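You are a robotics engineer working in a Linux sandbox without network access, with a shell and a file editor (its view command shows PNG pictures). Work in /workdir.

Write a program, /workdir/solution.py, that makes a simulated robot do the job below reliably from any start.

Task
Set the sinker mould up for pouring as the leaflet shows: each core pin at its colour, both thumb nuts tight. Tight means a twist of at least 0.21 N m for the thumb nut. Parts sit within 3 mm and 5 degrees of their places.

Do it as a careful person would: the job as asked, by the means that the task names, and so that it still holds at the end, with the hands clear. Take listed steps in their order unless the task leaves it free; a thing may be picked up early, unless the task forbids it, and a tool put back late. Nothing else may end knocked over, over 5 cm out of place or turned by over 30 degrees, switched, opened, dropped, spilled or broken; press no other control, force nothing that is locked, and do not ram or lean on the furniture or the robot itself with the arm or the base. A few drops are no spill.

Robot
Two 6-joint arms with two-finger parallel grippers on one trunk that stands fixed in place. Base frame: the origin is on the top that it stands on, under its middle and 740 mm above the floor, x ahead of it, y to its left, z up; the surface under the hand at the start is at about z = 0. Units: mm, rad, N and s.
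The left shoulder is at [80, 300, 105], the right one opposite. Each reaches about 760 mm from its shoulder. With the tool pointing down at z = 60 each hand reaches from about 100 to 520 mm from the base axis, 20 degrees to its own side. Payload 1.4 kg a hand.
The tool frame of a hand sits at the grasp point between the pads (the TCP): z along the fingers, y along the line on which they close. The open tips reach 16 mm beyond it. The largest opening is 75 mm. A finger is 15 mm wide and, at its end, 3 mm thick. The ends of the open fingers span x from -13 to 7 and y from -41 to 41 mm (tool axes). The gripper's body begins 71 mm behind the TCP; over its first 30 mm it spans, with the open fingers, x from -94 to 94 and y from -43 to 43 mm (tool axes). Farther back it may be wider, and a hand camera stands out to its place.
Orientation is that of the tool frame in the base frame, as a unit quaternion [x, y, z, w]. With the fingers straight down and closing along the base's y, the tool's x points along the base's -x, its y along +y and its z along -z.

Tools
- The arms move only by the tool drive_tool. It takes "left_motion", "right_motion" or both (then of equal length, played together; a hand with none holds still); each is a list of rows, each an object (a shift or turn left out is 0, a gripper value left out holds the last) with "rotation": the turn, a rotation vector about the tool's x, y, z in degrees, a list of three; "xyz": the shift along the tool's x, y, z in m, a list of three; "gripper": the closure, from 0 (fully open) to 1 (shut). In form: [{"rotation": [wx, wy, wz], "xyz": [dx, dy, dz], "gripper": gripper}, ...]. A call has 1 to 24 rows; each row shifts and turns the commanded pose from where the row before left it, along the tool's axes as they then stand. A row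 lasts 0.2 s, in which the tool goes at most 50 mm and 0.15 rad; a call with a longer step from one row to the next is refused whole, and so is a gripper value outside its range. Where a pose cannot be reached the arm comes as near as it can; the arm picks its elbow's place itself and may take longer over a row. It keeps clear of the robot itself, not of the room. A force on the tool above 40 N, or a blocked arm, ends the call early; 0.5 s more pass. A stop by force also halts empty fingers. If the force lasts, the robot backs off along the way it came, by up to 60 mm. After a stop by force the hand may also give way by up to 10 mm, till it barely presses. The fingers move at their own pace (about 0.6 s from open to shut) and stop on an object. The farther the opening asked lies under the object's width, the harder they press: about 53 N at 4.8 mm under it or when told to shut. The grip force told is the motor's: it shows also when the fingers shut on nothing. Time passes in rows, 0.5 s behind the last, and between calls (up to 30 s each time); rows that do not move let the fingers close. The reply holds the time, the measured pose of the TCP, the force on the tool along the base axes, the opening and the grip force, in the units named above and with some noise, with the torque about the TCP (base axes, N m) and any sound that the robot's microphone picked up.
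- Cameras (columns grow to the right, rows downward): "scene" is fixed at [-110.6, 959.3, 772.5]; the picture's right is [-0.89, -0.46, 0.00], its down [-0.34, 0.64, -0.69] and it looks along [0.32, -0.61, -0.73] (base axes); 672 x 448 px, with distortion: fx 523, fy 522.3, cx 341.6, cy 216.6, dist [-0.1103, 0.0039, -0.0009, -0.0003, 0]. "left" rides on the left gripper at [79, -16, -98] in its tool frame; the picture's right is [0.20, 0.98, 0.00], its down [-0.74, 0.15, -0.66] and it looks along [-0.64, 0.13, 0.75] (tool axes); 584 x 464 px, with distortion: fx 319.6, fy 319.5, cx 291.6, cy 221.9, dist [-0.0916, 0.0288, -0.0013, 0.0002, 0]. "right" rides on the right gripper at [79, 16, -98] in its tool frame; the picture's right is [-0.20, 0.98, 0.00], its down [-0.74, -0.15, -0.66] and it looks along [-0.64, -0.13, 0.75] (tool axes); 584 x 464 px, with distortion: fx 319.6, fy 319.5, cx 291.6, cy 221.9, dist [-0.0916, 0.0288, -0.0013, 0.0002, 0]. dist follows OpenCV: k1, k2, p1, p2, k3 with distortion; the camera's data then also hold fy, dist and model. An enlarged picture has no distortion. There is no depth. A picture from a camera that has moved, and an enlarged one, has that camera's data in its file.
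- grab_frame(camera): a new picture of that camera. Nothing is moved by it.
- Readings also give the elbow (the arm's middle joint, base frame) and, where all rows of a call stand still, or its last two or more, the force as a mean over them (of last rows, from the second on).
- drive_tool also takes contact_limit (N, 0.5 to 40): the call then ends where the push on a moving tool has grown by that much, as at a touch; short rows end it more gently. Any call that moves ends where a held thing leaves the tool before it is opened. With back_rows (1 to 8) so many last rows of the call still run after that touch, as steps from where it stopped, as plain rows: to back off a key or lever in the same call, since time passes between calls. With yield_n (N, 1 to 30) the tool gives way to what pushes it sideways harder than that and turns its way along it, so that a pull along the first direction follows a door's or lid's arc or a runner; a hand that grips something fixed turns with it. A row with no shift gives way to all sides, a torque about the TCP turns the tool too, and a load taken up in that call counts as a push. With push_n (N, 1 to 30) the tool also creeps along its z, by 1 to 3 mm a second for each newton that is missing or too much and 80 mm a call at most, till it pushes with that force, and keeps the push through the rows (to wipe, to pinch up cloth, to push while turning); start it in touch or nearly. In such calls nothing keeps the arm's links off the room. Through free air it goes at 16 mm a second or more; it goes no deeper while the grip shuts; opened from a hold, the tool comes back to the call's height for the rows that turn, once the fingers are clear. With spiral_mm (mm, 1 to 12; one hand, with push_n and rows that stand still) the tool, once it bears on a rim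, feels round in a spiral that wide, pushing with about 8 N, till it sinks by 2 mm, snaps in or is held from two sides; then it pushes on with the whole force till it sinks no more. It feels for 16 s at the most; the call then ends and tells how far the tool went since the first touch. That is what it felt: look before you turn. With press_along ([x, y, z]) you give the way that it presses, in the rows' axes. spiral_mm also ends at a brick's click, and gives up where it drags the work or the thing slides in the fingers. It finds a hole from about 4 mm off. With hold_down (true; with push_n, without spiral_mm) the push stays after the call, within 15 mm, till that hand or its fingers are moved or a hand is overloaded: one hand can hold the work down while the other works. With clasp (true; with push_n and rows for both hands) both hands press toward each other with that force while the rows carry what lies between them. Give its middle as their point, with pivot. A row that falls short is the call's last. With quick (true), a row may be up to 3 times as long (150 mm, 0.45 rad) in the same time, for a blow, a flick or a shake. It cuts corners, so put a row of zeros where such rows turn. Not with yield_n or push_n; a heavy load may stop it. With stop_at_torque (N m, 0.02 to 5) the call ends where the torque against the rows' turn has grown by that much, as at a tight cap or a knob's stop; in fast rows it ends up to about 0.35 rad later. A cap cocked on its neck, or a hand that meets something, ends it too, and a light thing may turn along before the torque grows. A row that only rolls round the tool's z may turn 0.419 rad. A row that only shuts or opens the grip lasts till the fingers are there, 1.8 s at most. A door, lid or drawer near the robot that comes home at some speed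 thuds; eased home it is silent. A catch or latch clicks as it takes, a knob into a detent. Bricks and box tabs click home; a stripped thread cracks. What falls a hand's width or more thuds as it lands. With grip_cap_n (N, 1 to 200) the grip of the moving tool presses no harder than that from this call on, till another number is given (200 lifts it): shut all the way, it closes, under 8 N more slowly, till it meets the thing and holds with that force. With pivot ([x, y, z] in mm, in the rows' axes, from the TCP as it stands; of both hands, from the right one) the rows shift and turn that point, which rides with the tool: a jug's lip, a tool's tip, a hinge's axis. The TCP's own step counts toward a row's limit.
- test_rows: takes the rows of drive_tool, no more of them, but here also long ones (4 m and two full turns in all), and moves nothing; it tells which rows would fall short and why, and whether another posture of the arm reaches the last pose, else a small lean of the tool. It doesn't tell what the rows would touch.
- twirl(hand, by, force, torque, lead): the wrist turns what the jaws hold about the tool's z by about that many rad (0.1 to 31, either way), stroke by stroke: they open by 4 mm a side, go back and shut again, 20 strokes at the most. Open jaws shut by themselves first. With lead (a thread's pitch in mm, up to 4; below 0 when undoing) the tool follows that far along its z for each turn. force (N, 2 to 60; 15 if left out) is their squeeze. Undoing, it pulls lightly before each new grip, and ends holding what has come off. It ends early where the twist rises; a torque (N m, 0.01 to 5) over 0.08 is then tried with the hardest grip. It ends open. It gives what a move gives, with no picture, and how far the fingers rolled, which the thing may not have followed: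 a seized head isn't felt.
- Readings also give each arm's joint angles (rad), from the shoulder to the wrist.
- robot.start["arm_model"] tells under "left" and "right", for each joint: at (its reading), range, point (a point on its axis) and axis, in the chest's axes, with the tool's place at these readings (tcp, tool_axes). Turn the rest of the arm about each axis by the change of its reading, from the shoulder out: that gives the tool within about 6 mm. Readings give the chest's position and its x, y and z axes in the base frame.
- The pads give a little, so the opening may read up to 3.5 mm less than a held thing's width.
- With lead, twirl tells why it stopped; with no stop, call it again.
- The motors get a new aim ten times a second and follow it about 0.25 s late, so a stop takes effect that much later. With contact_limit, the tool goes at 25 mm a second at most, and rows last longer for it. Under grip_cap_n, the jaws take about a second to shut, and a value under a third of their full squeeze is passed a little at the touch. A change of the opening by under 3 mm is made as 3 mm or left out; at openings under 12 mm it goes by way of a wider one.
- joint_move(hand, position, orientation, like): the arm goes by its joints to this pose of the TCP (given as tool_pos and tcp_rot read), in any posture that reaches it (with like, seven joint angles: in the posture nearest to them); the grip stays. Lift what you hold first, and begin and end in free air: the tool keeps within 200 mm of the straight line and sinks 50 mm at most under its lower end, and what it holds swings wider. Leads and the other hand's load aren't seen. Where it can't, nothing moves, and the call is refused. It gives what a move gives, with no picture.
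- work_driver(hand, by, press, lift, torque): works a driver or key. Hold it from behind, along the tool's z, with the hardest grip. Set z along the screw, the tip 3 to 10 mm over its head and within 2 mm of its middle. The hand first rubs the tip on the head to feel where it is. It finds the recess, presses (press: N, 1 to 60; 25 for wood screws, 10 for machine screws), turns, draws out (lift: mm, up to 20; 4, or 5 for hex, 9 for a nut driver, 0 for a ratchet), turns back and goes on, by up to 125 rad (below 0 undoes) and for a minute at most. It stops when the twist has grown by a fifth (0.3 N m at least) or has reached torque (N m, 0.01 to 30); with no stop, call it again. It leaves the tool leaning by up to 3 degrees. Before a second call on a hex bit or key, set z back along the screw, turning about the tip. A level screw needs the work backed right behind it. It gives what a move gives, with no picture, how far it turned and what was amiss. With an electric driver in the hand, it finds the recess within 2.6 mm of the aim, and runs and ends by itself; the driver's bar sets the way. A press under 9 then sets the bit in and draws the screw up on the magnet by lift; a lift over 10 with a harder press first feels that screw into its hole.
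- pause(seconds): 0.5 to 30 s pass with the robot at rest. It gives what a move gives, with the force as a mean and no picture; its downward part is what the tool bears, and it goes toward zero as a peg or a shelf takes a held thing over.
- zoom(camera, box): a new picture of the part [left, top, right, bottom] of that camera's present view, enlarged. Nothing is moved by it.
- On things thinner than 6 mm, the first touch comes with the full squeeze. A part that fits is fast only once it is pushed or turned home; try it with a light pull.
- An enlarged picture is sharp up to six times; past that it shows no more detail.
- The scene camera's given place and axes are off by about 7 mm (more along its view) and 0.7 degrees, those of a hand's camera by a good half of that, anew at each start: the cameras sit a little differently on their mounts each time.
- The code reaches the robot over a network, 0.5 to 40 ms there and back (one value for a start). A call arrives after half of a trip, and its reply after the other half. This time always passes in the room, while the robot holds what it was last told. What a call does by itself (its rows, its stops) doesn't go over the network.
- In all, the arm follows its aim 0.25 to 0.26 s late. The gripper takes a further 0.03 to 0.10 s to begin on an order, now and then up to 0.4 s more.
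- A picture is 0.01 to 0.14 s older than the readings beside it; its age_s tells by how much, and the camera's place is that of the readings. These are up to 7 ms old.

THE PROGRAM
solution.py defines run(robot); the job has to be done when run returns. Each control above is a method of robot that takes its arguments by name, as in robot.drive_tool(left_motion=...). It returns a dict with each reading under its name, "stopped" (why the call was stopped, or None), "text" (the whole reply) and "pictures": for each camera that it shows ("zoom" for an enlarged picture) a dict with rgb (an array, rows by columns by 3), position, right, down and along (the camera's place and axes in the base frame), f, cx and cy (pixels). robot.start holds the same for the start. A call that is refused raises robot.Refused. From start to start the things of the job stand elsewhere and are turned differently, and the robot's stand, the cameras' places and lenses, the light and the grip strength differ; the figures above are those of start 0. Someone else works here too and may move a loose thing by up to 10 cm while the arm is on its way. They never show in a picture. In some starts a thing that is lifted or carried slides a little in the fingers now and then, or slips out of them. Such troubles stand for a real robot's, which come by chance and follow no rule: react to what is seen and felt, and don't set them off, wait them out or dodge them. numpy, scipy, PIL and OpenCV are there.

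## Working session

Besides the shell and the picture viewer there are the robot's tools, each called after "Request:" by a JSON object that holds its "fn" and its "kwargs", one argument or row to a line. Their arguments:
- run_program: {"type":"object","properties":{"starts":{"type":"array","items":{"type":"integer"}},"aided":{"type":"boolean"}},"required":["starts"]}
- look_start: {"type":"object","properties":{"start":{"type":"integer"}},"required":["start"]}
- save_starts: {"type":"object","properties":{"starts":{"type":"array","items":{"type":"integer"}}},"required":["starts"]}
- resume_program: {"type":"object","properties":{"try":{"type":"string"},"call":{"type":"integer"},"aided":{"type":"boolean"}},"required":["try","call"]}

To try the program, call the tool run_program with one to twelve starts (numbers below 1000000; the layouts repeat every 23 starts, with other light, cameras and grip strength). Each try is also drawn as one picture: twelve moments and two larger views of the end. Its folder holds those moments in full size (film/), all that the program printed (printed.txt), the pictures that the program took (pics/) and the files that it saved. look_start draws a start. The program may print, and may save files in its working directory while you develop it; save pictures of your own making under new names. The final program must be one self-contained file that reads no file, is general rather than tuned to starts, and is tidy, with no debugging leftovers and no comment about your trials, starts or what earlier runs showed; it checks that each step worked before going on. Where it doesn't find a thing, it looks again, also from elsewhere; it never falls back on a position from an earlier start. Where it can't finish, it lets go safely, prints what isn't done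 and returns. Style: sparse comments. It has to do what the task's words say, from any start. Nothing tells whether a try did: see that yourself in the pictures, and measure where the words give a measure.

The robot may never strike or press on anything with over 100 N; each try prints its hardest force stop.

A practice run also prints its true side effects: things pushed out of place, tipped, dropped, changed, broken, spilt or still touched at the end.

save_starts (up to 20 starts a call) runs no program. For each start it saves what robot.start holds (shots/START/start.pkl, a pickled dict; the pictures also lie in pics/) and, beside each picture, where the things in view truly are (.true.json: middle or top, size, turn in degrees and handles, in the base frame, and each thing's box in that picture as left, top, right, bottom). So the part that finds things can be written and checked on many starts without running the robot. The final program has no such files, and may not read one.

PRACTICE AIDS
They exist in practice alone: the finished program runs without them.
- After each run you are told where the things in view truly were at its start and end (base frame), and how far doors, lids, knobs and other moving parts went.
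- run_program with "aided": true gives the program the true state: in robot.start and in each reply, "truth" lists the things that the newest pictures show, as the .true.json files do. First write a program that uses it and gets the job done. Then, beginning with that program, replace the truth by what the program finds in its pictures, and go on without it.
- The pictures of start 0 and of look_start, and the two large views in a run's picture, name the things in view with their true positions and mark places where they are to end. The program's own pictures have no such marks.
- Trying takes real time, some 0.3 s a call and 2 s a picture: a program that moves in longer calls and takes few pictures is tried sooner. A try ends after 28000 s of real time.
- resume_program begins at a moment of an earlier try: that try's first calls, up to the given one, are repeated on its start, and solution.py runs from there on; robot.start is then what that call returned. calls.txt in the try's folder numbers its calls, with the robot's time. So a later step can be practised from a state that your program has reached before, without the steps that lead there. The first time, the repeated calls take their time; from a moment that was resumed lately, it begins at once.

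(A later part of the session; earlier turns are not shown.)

```bash
cd /workdir && grep -n "=====" runs/017_start5/log.txt; sed -n '/===== nut/,$p' runs/017_start5/log.txt | grep -v see_mould | cut -c1-210 | head -130
```

```text
71:[130 116s] ===== dowel
96:[164 198s] ===== dowel
131:[206 285s] ===== red
151:[231 328s] ===== yellow
157:[241 339s] ===== yellow
178:[268 386s] ===== blue
198:[294 427s] ===== top
217:[319 484s] ===== spacer
236:[344 536s] ===== spacer
257:[371 588s] ===== nut
347:[559 991s] ===== nut
[371 588s] ===== nut
[371 588s] plan nut[253.6 192.8   7.5] z[-0. -0.  1.] s0.79 [-72.   -6.   59.5] left 0.38 slack 0 z [ 0.  0. -1.] q [0.4  0.13 2.13 0.98 1.59 0.42] stop None
[372 592s] go left [256. 192.  66.] [0.4  0.07 2.   1.16 1.6  0.43] err [ 2.3 -1.   1. ]
[373 592s] examine left nut[253.6 192.8   7.5] z[-0. -0.  1.] s0.79 -> nut[254.3 191.4   7.5] z[-0.01  0.    1.  ] s0.74
[374 596s]   glide z 36.51 miss [-0.08 -0.06  0.44] ()  F [0.6, -0.6, -0.3]
[375 596s] examine left nut[254.3 191.4   7.5] z[-0.01  0.    1.  ] s0.79 -> nut[254.4 191.9   7.5] z[-0.01  0.01  1.  ] s0.72
[376 600s]   glide z 19.52 miss [ 0.61 -0.33  0.26] (0.1,)  F [-1.2, 1.0, -0.3]
[379 604s] load 0.77 w 29.20 [ 0.63  0.23 11.96] [-0.012, 0.0, -1.0]
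[381 611s] go left [276. 433. 117.] [-0.54  0.16  1.7   1.37  1.6   0.27] err [ 0.3  1.3 -0.3]
[383 612s] load 0.75 w 29.20 [ 0.73  0.18 11.82] [-0.011, 0.0, -1.0]
[385 616s]   glide z 91.81 miss [ 0.82  1.1  -1.37] ()  F [0.9, 1.0, -1.4]
[386 620s]   glide z 91.81 miss [-0.88 -0.96  0.49] ()  F [-0.2, 0.1, -0.2]
[387 623s]   glide z 91.81 miss [ 0.52  0.31 -0.2 ] ()  F [-1.4, -0.7, -0.2]
[389 627s]   glide z 91.99 miss [ 0.8  -0.1   0.12] ()  F [0.4, 0.2, -1.3]
[390 630s]   glide z 91.99 miss [-0.31 -0.23  0.04] ()  F [0.4, 0.5, 0.1]
[392 634s]   glide z 91.71 miss [ 0.27 -0.05  0.35] ()  F [-0.5, 0.4, -1.3]
[393 638s]   glide z 84.21 miss [-0.36  0.09  0.05] (0.08,)  F [-1.2, 0.2, -0.9]
[398 656s] thread [-0.63 -1.06  6.52] twist 0.07
[407 679s] stroke 0 34 twist -0.04 0.06 w 30.00 [ 0.16  0.81 -2.53] [1.5, 0.6, 0.1]
[411 681s] placed nut 0.79 [-0.29  0.54  6.82 -0.19  0.08  0.  ]
[416 701s] stroke 1 34 twist -0.04 0.03 w 29.60 [-0.31  2.23 -2.14] [1.7, -0.5, 0.8]
[420 703s] placed nut 0.73 [-0.18  0.59  5.92 -0.07  0.15 -0.  ]
[425 722s] stroke 2 34 twist 0.03 0.03 w 30.00 [-0.18  1.83 -2.15] [0.3, 0.8, -0.1]
[429 724s] placed nut 0.82 [-0.2   0.55  5.11 -0.31  0.02  0.  ]
[434 744s] stroke 3 34 twist -0.02 0.08 w 29.20 [ 0.14  1.52 -2.29] [1.3, 0.4, -0.1]
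[438 746s] placed nut 0.76 [-0.28  0.55  4.46 -0.16  0.22  0.  ]
[444 766s] stroke 4 34 twist -0.01 0.08 w 30.30 [-0.15  1.93 -2.04] [1.0, 0.7, 1.1]
[448 769s] placed nut 0.82 [-0.23  0.55  3.58 -0.13  0.07  0.  ]
[453 788s] stroke 5 34 twist 0.00 0.01 w 29.20 [-0.02  1.93 -1.66] [0.5, 0.6, -0.7]
[457 790s] placed nut 0.80 [-0.35  0.52  2.99 -0.12  0.11  0.  ]
[462 810s] stroke 6 34 twist -0.04 0.05 w 30.00 [-0.17  1.41 -2.15] [1.7, 0.8, 0.5]
[466 812s] placed nut 0.82 [-0.09  0.53  1.85 -0.07  0.08  0.  ]
[471 832s] stroke 7 34 twist -0.04 0.04 w 29.20 [-0.29  1.3  -1.9 ] [0.6, 1.1, 0.2]
[475 834s] placed nut 0.77 [-0.14  0.58  0.97 -0.08  0.23  0.  ]
[481 854s] stroke 8 34 twist 0.04 0.06 w 29.60 [-0.4  -5.12 -2.13] [1.1, -1.2, 2.2]
[485 856s] placed nut 0.75 [-0.01  0.51  0.43 -0.33 -0.07  0.  ]
[490 875s] stroke 9 34 twist 0.01 0.07 w 29.60 [-0.27 -5.35 -2.91] [0.6, -1.2, 0.7]
[494 877s] placed nut 0.75 [-0.11  0.51  0.54 -0.15  0.06  0.  ]
[499 897s] stroke 10 34 twist -0.03 0.14 w 30.00 [-0.11 -4.44 -2.97] [1.4, -0.8, 0.9]
[503 899s] placed nut 0.75 [-0.05  0.56  0.49 -0.19  0.11  0.  ]
[508 918s] stroke 11 34 twist -0.03 0.05 w 30.00 [ 0.17 -3.03 -3.42] [0.9, 1.4, 1.0]
[512 921s] placed nut 0.76 [-0.11  0.56  0.64 -0.12  0.08  0.  ]
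[518 941s] stroke 12 34 twist -0.03 0.18 w 30.00 [ 0.06 -4.28 -2.56] [1.1, -1.4, 1.8]
[522 943s] placed nut 0.76 [-0.11  0.5   0.63 -0.06  0.08  0.  ]
[524 951s]   glide z 71.50 miss [-0.24 -0.37 -0.63] ()  F [0.1, 0.2, -0.4]
[527 956s] wring 0.01 -157.02 [1.1, 0.2, 0.3] [ 0.07  0.04 -0.14  0.11  0.05 -0.06]
[528 957s] wring 0.17 -157.29 [-0.4, 1.3, 0.8] [ 0.16  0.04 -0.15  0.17  0.06 -1.31]
[529 958s] wring 0.12 -158.96 [0.9, 0.4, 1.3] [ 0.14  0.11 -0.22  0.13  0.09 -1.28]
[530 959s] wring 0.22 -160.08 [-0.4, 0.0, 0.0] [ 0.16  0.1  -0.2   0.08  0.09 -1.75]
[531 960s] wring 0.27 -160.84 [-0.5, -0.3, 0.4] [ 0.17  0.08 -0.19  0.05  0.04 -2.26]
[532 961s] wring 0.23 -161.86 [0.3, -0.9, 1.9] [ 0.28  0.11 -0.23  0.11  0.27 -2.1 ]
[533 962s] wring 0.32 -162.78 [0.1, -0.5, 0.4] [ 0.29  0.08 -0.21  0.07  0.24 -2.4 ]
[534 964s] wring 0.29 -163.25 [0.5, -0.9, 1.8] [ 0.3   0.08 -0.21  0.07  0.28 -2.55]
[535 965s] wring 0.30 -163.97 [0.0, -0.1, 1.0] [ 0.3   0.09 -0.21  0.08  0.27 -2.68]
[536 966s] wring 0.30 -164.74 [0.7, -0.5, 0.5] [ 0.32  0.1  -0.21  0.05  0.32 -2.66]
[537 967s] wring 0.36 -165.50 [0.3, 0.2, 0.7] [ 0.29  0.1  -0.23  0.06  0.3  -2.71]
[538 968s] wring 0.37 -165.82 [-0.3, -0.9, 1.1] [ 0.3   0.11 -0.22  0.05  0.3  -2.76]
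[539 969s] wring 0.33 -165.95 [-0.5, -0.5, 1.3] [ 0.32  0.08 -0.21  0.02  0.29 -2.94]
[540 970s] wring 0.36 -166.41 [-0.5, -0.7, 0.4] [ 0.33  0.1  -0.22  0.02  0.34 -3.05]
[541 972s] wring 0.38 -166.81 [0.0, -1.0, 0.3] [ 0.33  0.08 -0.2  -0.02  0.36 -3.03]
[542 973s] wring 0.37 -166.98 [-1.1, -0.7, 1.2] [ 0.35  0.11 -0.23  0.01  0.39 -3.1 ]
[543 974s] wring 0.36 -167.34 [-0.7, -0.8, -0.5] [ 0.32  0.12 -0.25  0.    0.37 -3.09]
[544 975s] wring 0.36 -167.67 [-0.1, -1.3, 1.1] [ 0.33  0.12 -0.24  0.01  0.37 -3.14]
[545 976s] wring 0.52 -167.90 [-1.0, -1.2, -0.3] [ 0.36  0.1  -0.2  -0.11  0.41 -3.26]
[546 977s] wring 0.28 -168.02 [0.3, -1.0, 0.4] [ 0.27  0.08 -0.2  -0.09  0.41 -2.59]
[547 978s] wring 0.36 -168.21 [-1.1, -1.9, -0.6] [ 0.4   0.12 -0.19 -0.13  0.39 -3.17]
[548 979s] wring 0.37 -168.81 [-1.2, -2.2, 0.8] [ 0.35  0.08 -0.18 -0.13  0.41 -3.01]
[549 981s] wring 0.33 -168.95 [-0.8, -2.4, 0.6] [ 0.39  0.08 -0.16 -0.16  0.46 -3.15]
[550 982s] wring 0.38 -169.41 [-0.6, -1.5, -0.4] [ 0.39  0.09 -0.18 -0.16  0.46 -3.27]
[551 983s] wring 0.39 -169.86 [-0.1, -1.3, 1.2] [ 0.38  0.1  -0.18 -0.16  0.46 -3.09]
[552 984s] wring 0.35 -169.97 [-1.7, -3.0, -0.3] [ 0.41  0.09 -0.18 -0.18  0.51 -3.14]
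[553 985s] wring 0.37 -170.40 [1.3, -1.2, -0.2] [ 0.36  0.12 -0.21 -0.13  0.44 -3.22]
[559 991s] placed nut 0.74 [-0.05  0.27  0.52 -0.11 -0.19  0.  ]
[559 991s] ===== nut
[559 991s] plan nut[405.1 218.2   7.5] z[ 0.01 -0.    1.  ] s0.79 [72.  -6.  59.5] left 0.18 slack 0 z [-0.01  0.   -1.  ] q [ 0.31  0.59  1.5   1.16  1.59 -0.76] stop None
[561 995s] go left [405. 216.  64.] [ 0.31  0.55  1.37  1.32  1.59 -0.75] err [ 0.  -2.2 -0.5]
[562 995s] examine left nut[405.1 218.2   7.5] z[ 0.01 -0.    1.  ] s0.79 -> nut[406.3 216.1   7.5] z[-0.    0.01  1.  ] s0.63
[563 1000s]   glide z 36.51 miss [-0.37 -0.29  0.16] ()  F [-1.2, 1.2, -0.9]
[564 1000s] examine left nut[406.3 216.1   7.5] z[-0.    0.01  1.  ] s0.79 -> nut[406.8 216.9   7.5] z[-0.01  0.02  1.  ] s0.70
[565 1004s]   glide z 19.51 miss [-0.05  0.09 -0.78] (0.1,)  F [0.1, -0.9, 0.4]
[568 1008s] load 0.77 w 29.20 [-0.1   0.35 11.37] [0.001, -0.004, -1.0]
[570 1013s] go left [273. 287. 116.] [ 0.17  0.01  1.87  1.37  1.59 -0.59] err [-1.4 -0.4 -1.1]
[572 1014s] load 0.82 w 29.20 [-0.09  0.31 11.43] [-0.003, -0.004, -1.0]
[574 1018s]   glide z 89.97 miss [ 0.27 -0.44 -0.81] ()  F [-0.8, -0.3, -0.9]
[575 1022s]   glide z 89.97 miss [-0.85  0.2  -1.17] ()  F [-0.3, -0.2, -1.1]
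[576 1025s]   glide z 89.97 miss [ 1.17  0.46 -0.08] ()  F [0.0, 0.0, -0.3]
[578 1029s]   glide z 90.04 miss [0.13 0.08 0.32] ()  F [-0.4, -0.1, -0.1]
[580 1033s]   glide z 82.71 miss [-0.    0.62  0.24] (0.08,)  F [-1.2, -1.2, -0.4]
[586 1054s] thread [ 0.22 -0.06  6.24] twist 0.06
[594 1077s] stroke 0 35 twist -0.07 0.06 w 30.00 [ 0.24  1.08 -1.11] [-0.2, -0.5, 1.0]
[598 1079s] placed nut 0.76 [-0.05  0.75  5.75 -0.22  0.04 -0.  ]
[604 1099s] stroke 1 35 twist -0.04 0.00 w 30.30 [-0.25  0.45 -1.55] [0.8, -0.6, 0.2]
[608 1101s] placed nut 0.76 [-0.11  0.72  5.03 -0.26  0.01 -0.  ]
[613 1121s] stroke 2 35 twist 0.01 0.00 w 30.00 [ 0.45  1.05 -2.07] [0.7, 1.3, 0.4]
[617 1124s] placed nut 0.77 [-0.01  0.67  4.2  -0.22  0.01 -0.  ]
[622 1144s] stroke 3 35 twist 0.03 0.07 w 29.20 [ 0.94  2.42 -0.46] [-0.2, 0.9, 1.6]
[626 1146s] placed nut 0.76 [-0.21  0.77  3.57 -0.24 -0.04  0.  ]
[631 1166s] stroke 4 35 twist 0.00 0.02 w 30.00 [ 1.32  2.2  -1.41] [1.4, 2.0, 0.3]
[635 1168s] placed nut 0.78 [-0.13  0.74  2.54 -0.31  0.07  0.  ]
[641 1188s] stroke 5 35 twist -0.02 0.03 w 30.00 [ 0.08  0.55 -1.4 ] [2.0, 0.4, 0.3]
[645 1190s] placed nut 0.78 [-0.03  0.65  1.74 -0.38  0.04 -0.  ]
[650 1210s] stroke 6 35 twist 0.03 0.07 w 29.20 [-0.05  0.62 -2.22] [2.3, -0.3, 0.4]
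[654 1212s] placed nut 0.79 [ 0.09  0.64  0.84 -0.28  0.04  0.  ]
[659 1231s] stroke 7 35 twist 0.03 0.06 w 29.60 [-0.04  1.2  -2.31] [1.2, 1.5, 0.0]
[663 1233s] placed nut 0.76 [ 0.15  0.65  0.17 -0.21  0.04  0.  ]
[668 1253s] stroke 8 35 twist 0.01 0.07 w 26.60 [-6.71 -9.75 -1.92] [-1.8, -3.5, 2.5]
[672 1255s] placed nut 0.71 [-0.12  0.66 -0.24 -0.19 -0.13 -0.  ]
[678 1275s] stroke 9 35 twist -0.02 0.13 w 30.00 [-1.07 -1.09 -2.68] [0.5, -0.7, 0.9]
[682 1277s] placed nut 0.70 [-0.14  0.67 -0.15 -0.39 -0.09 -0.  ]
[687 1297s] stroke 10 35 twist 0.03 0.09 w 30.00 [-1.72 -2.1  -2.36] [0.5, -1.5, 0.5]
[691 1300s] placed nut 0.71 [-0.16  0.67 -0.16 -0.27 -0.16 -0.  ]
[696 1319s] stroke 11 35 twist 0.02 0.18 w 30.00 [-1.93 -3.4  -2.99] [1.0, -2.2, 1.3]
[700 1321s] placed nut 0.72 [-0.22  0.72 -0.06 -0.33 -0.22 -0.  ]
[702 1330s]   glide z 71.50 miss [-0.49 -0.57 -0.25] ()  F [0.2, 0.7, 0.2]
[705 1334s] wring -0.04 175.56 [0.6, 0.2, 0.7] [-0.15  0.07 -0.15  0.14 -0.16  0.01]
[706 1335s] wring 0.15 175.45 [-1.5, -0.4, 0.3] [ 0.04  0.07 -0.12  0.11 -0.11 -1.31]
[707 1336s] wring 0.24 174.97 [-1.0, -1.9, 1.1] [ 0.12  0.07 -0.12  0.11 -0.09 -2.36]
[708 1337s] wring 0.28 173.98 [-0.2, -1.0, 1.0] [ 0.1   0.07 -0.13  0.11 -0.05 -2.54]
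[709 1338s] wring 0.27 173.36 [-0.5, -2.0, 0.9] [ 0.1   0.07 -0.13  0.12 -0.05 -2.83]
[710 1339s] wring 0.31 172.20 [-0.6, -1.8, 0.1] [ 0.1   0.08 -0.14  0.12  0.07 -2.64]
[711 1340s] wring 0.32 171.66 [-0.1, -1.6, 0.7] [ 0.11  0.08 -0.14  0.12  0.08 -2.8 ]
[712 1342s] wring 0.30 171.11 [-1.1, -0.6, 0.1] [ 0.08  0.06 -0.12  0.05  0.06 -2.92]
[713 1343s] wring 0.37 170.75 [-1.2, -0.7, 1.2] [ 0.17  0.08 -0.14  0.12  0.11 -3.24]
[714 1344s] wring 0.38 170.29 [-0.5, -0.8, 1.2] [ 0.17  0.05 -0.12  0.09  0.17 -3.11]
[715 1345s] wring 0.36 170.12 [-0.2, 0.2, 0.5] [ 0.19  0.06 -0.13  0.09  0.18 -3.18]
[716 1346s] wring 0.39 169.72 [0.8, 0.5, 0.3] [ 0.17  0.07 -0.17  0.11  0.2  -3.17]
[717 1347s] wring 0.37 169.35 [1.4, -1.0, 0.6] [ 0.12  0.07 -0.17  0.11  0.19 -3.06]
[718 1348s] wring 0.32 169.12 [0.8, -1.2, -0.2] [ 0.13  0.06 -0.16  0.12  0.2  -3.13]
[719 1350s] wring 0.41 168.65 [-0.2, -0.9, 1.0] [ 0.13  0.06 -0.16  0.12  0.2  -3.32]
[720 1351s] wring 0.35 168.45 [0.0, -1.1, 1.1] [ 0.14  0.07 -0.17  0.11  0.27 -3.17]
```

View /workdir/runs/017_start5/film.png

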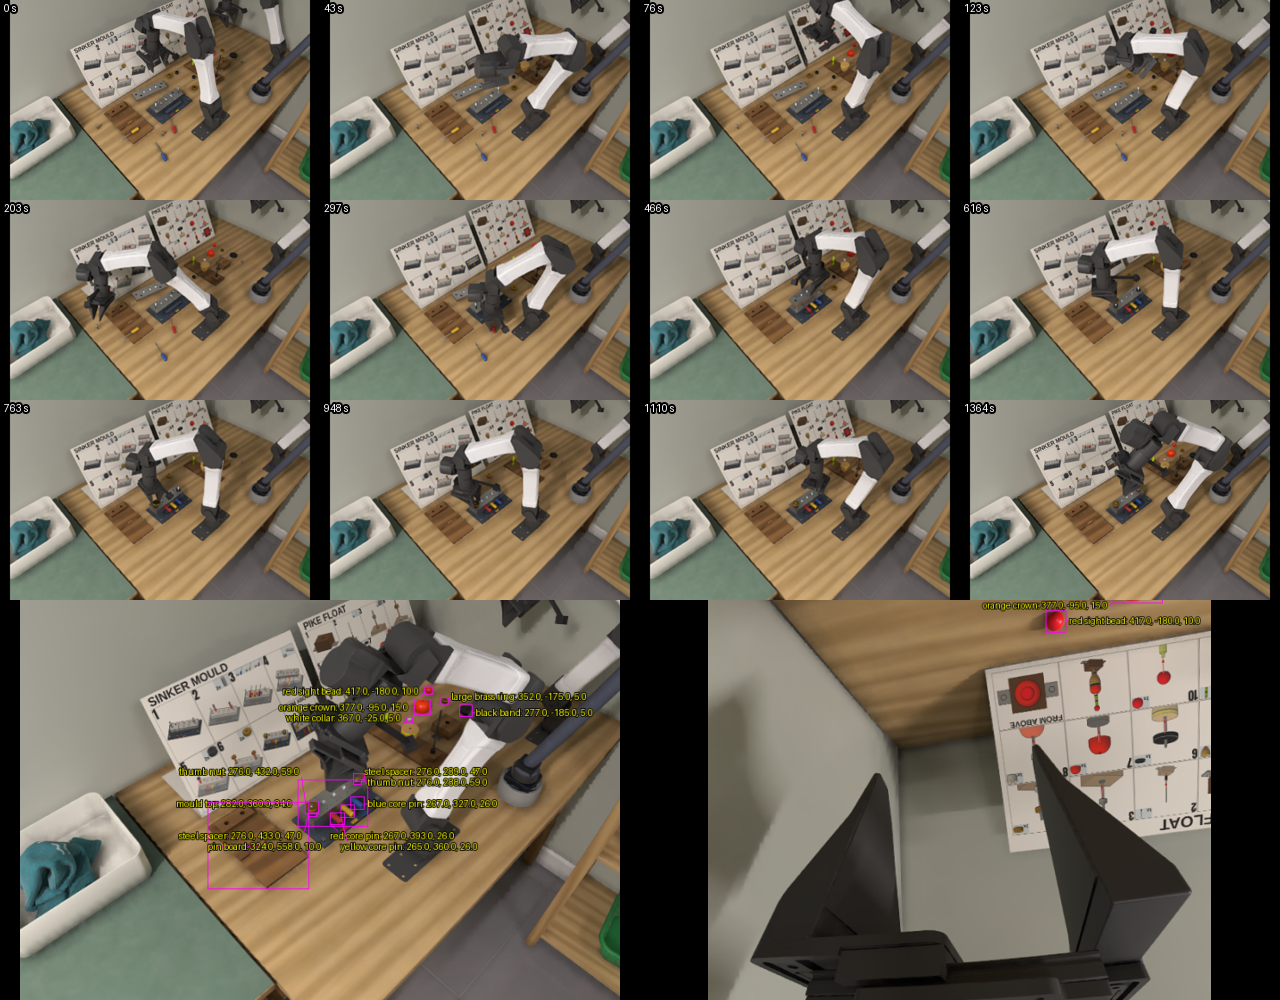

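```bash
cd /workdir && sed -n '131,197p' runs/017_start5/log.txt | cut -c1-190 | grep -v "see_mould"; grep -h "have" runs/017_start5/log.txt | cut -c1-100; grep -h "placed \(red\|yellow\|blue\|top\|spacer\|dowel\)" runs/01[67]_*/log.txt
```

```text
[206 285s] ===== red
[206 285s] plan red[146.9 444.3   7. ] z[ 0.86 -0.51  0.02] s0.76 [-33.  -45.5  26. ] left 0.42 slack 0 z [ 0.02 -0.01 -1.  ] q [-0.7  -0.23  2.47  1.    1.58 -1.22] stop None
[207 288s] go left [147. 444.  62.] [-0.7  -0.29  2.32  1.2   1.58 -1.21] err [ 0.1 -0.2 -1.4]
[208 288s] examine left red[146.9 444.3   7. ] z[ 0.86 -0.51  0.02] s0.76 -> red[147.9 446.    7. ] z[ 0.86 -0.51  0.03] s0.77
[209 293s]   glide z 35.54 miss [ 0.45  0.91 -0.01] ()  F [-0.7, 0.3, -0.4]
[210 293s] examine left red[147.9 446.    7. ] z[ 0.86 -0.51  0.03] s0.77 -> red[148.1 446.2   7. ] z[ 0.86 -0.51  0.03] s0.77
[211 297s]   glide z 18.52 miss [-0.14 -0.22 -0.86] (0.1,)  F [0.0, 0.8, -1.0]
[214 301s] load 0.93 w 11.80 [-0.08  0.46 11.01] [-1.0, 0.002, 0.001]
[216 307s] go left [235. 390.  67.] [-0.35 -0.02  2.08  1.18  1.59 -0.33] err [-0.3 -1.9 -0.8]
[218 309s] load 0.84 w 11.80 [ 0.03  0.47 10.87] [-1.0, -0.0, 0.003]
[220 312s]   glide z 41.67 miss [ 0.49 -0.56 -0.72] ()  F [0.7, -0.4, -0.5]
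[221 316s]   glide z 41.67 miss [-0.86 -0.32 -0.15] ()  F [-0.6, -1.1, -0.1]
[222 320s]   glide z 41.67 miss [-0.35 -0.68 -0.58] ()  F [-1.1, -0.3, -0.9]
[224 323s]   glide z 36.72 miss [ 0.82  0.38 -0.64] (0.05, 0.015) 1.50 F [-0.1, -0.2, 1.2]
[225 323s] load 0.91 w 11.80 [ 0.17  0.37 10.64] [-1.0, -0.005, 0.002]
[231 328s] placed red 0.77 [-0.32  0.46 -0.05  0.92 -0.   -0.3 ]
[231 328s] ===== yellow
[233 332s] go left [162. 423. 213.] [-0.99 -0.51  1.86  1.48  1.28 -0.3 ] err [1.3 0.4 1.4]
[236 332s] examine left blue[ 84.5 565.6   7.1] z[ 0.96 -0.26 -0.  ] s0.90 -> blue[ 84.5 566.    6.5] z[ 0.96 -0.27 -0.  ] s0.81
[237 332s] examine left yellow[263.9 576.1   7.5] z[0.   1.   0.04] s0.73 -> yellow[258.3 570.1  14.6] z[0.03 1.   0.01] s0.73
[237 332s] TROUBLE in choose there is no way to take the yellow
[237 332s] MISHAP there is no way to take the yellow
[241 339s] ===== yellow
[241 339s] plan yellow[258.3 570.1  14.6] z[0.03 1.   0.01] s0.73 [  0.  -45.5  26. ] left 0.22 slack 0 z [-0.    0.01 -1.  ] q [-0.95  0.48  1.63  1.12  1.6   0.61] stop None
[242 343s] go left [259. 570.  72.] [-0.94  0.45  1.5   1.29  1.6   0.61] err [0.6 0.  0.9]
[243 343s] examine left yellow[258.3 570.1  14.6] z[0.03 1.   0.01] s0.73 -> yellow[256.4 572.9  14.8] z[0.04 1.   0.03] s0.68
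[244 348s]   glide z 43.31 miss [ 0.25 -0.82 -0.7 ] ()  F [0.7, 0.5, -0.6]
[245 348s] examine left yellow[256.4 572.9  14.8] z[0.04 1.   0.03] s0.73 -> yellow[255.5 574.1  14.8] z[0.03 1.   0.03] s0.75
[246 352s]   glide z 26.30 miss [-0.28  0.17  0.23] (0.1,)  F [-0.8, -1.3, -0.4]
[249 356s] load 0.89 w 11.80 [ 1.    0.41 10.87] [-1.0, -0.004, 0.013]
[252 365s] go left [235. 359.  66.] [-0.23 -0.06  2.13  1.16  1.59 -0.21] err [-0.8 -0.3 -1.8]
[254 367s] load 0.89 w 11.80 [ 1.33  0.36 10.39] [-1.0, -0.005, 0.02]
[256 371s]   glide z 41.01 miss [-0.72  0.65 -0.66] ()  F [-0.5, 0.5, -1.2]
[257 374s]   glide z 41.01 miss [0.57 0.11 0.06] ()  F [-0.5, -0.2, -0.4]
[259 378s]   glide z 41.16 miss [-0.16 -0.27 -0.1 ] ()  F [0.6, 0.2, -0.8]
[261 382s]   glide z 36.14 miss [-0.81  0.14 -0.76] (0.05, 0.015) 1.50 F [-1.2, 0.3, 0.8]
[262 382s] load 0.90 w 11.80 [ 1.49  0.28 10.18] [-1.0, -0.007, 0.015]
[268 386s] placed yellow 0.81 [ 0.09 -1.29  0.31  0.56 -0.   -0.19]
[268 386s] ===== blue
[268 386s] plan blue[ 84.5 566.    6.5] z[ 0.96 -0.27 -0.  ] s0.81 [ 33.  -45.5  26. ] left 0.41 slack 0 z [-0.  0. -1.] q [-1.23  0.09  2.18  0.97  1.6  -1.48] stop None
[269 389s] go left [ 83. 567.  63.] [-1.23  0.03  2.05  1.16  1.6  -1.48] err [-1.5  1.   0.2]
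[270 389s] examine left blue[ 84.5 566.    6.5] z[ 0.96 -0.27 -0.  ] s0.81 -> blue[ 82.7 569.1   6.6] z[ 0.96 -0.26  0.01] s0.80
[271 394s]   glide z 35.07 miss [-0.44  0.41 -0.34] ()  F [-1.0, -0.1, 0.6]
[272 394s] examine left blue[ 82.7 569.1   6.6] z[ 0.96 -0.26  0.01] s0.81 -> blue[ 83.5 569.3   6.6] z[ 0.96 -0.26  0.  ] s0.83
[273 399s]   glide z 18.13 miss [-0.23 -0.71  0.25] (0.1,)  F [-0.2, -0.1, -0.1]
[276 402s] load 0.90 w 11.80 [ 0.48  0.23 10.31] [-1.0, -0.009, 0.008]
[279 409s] go left [235. 326.  67.] [-0.1  -0.08  2.15  1.17  1.59 -0.07] err [-0.9  0.2 -0.7]
[281 411s] load 0.82 w 11.80 [ 0.64  0.31 10.06] [-1.0, -0.006, 0.011]
[283 415s]   glide z 40.72 miss [-0.49 -0.13 -0.23] ()  F [0.5, -1.0, -0.9]
[285 418s]   glide z 40.85 miss [ 0.48 -0.25  0.43] ()  F [0.9, 0.7, 0.5]
[287 422s]   glide z 35.70 miss [ 0.61  0.32 -0.52] (0.05, 0.015) 1.50 F [0.7, -1.4, 0.4]
[288 422s] load 0.86 w 11.80 [0.82 0.22 9.8 ] [-1.0, -0.009, 0.012]
[294 427s] placed blue 0.80 [ 0.26  0.13 -0.1   0.57  0.    0.11]
[130 116s] have stand[0. 0. 0.] z[0. 0. 1.] s0.00
[130 116s] have foot[ 38.3 300.7  -1. ] z[-0. -0.  1.] s0.00
[130 116s] have foot[  60. -300.    0.] z[0. 0. 1.] s0.00
[130 116s] have mould[280.8 359.3   0. ] z[0. 0. 1.] s0.00
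[130 116s] have top[395.5 364.8   8. ] z[0. 0. 1.] s0.85
[130 116s] have peg board[302.4  58.5   0. ] z[ 0. -0.  1.] s0.89
[130 116s] have pin board[317.9 559.2   0. ] z[0. 0. 1.] s0.81
[130 116s] have yellow[253.5 570.4   8.8] z[ 0.01  0.99 -0.15] s0.62
[130 116s] have dowel[381.4 674.9  14. ] z[-0.  0.  1.] s0.86
[130 116s] have nut[405.1 218.2   7.5] z[ 0.01 -0.    1.  ] s0.79
[130 116s] have spacer[399.4 167.8   5. ] z[0.   0.01 1.  ] s0.84
[130 116s] have nut[253.6 192.8   7.5] z[-0. -0.  1.] s0.79
[130 116s] have spacer[312.8 129.2   5. ] z[-0.  0.  1.] s0.88
[130 116s] have red[146.9 444.3   7. ] z[ 0.86 -0.51  0.02] s0.76
[130 116s] have dowel[161.7 497.4  14. ] z[ 0. -0.  1.] s0.74
[130 116s] have blue[ 82.  565.5   6.6] z[ 0.96 -0.27  0.  ] s0.60
[107 153s] placed dowel 0.85 [-0.04 -0.31  0.72  0.08  0.05  0.  ]
[117 180s] placed dowel 0.91 [-0.25  0.21  0.15 -0.05 -0.07 -0.  ]
[150 254s] placed dowel 0.87 [ 0.05  0.3   0.24 -0.14 -0.05  0.  ]
[160 277s] placed dowel 0.89 [ 0.15  0.33  0.15 -0.15 -0.   -0.  ]
[188 324s] placed blue 0.73 [-0.6  -0.29 -0.07  0.56 -0.   -0.03]
[223 396s] placed yellow 0.78 [-0.02 -1.38  0.23  0.48 -0.   -0.37]
[313 552s] placed red 0.71 [0.19 1.16 0.19 0.63 0.01 0.43]
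[345 624s] placed top 0.69 [ 0.07 -0.16  0.16 -0.43 -0.04  0.17]
[373 681s] placed spacer 0.75 [-0.05  0.58  0.77 -0.18  0.17 -0.  ]
[402 739s] placed spacer 0.76 [ 0.07  0.39  1.19 -0.06  0.3  -0.  ]
[155 178s] placed dowel 0.89 [-0.17 -0.21  0.08  0.17 -0.02  0.  ]
[164 198s] placed dowel 0.94 [-0.24  0.18  0.2  -0.04 -0.08  0.  ]
[194 262s] placed dowel 0.93 [ 0.14  0.03  0.75 -0.03  0.08  0.  ]
[203 282s] placed dowel 0.95 [-0.11  0.    0.48 -0.   -0.02 -0.  ]
[231 328s] placed red 0.77 [-0.32  0.46 -0.05  0.92 -0.   -0.3 ]
[268 386s] placed yellow 0.81 [ 0.09 -1.29  0.31  0.56 -0.   -0.19]
[294 427s] placed blue 0.80 [ 0.26  0.13 -0.1   0.57  0.    0.11]
[319 484s] placed top 0.80 [ 0.2   0.   -0.08 -0.27  0.12 -0.  ]
[344 536s] placed spacer 0.79 [-0.74  0.1   1.05 -0.12  0.16  0.  ]
[371 588s] placed spacer 0.75 [-0.47 -0.07  1.23  0.   -0.26 -0.  ]
```

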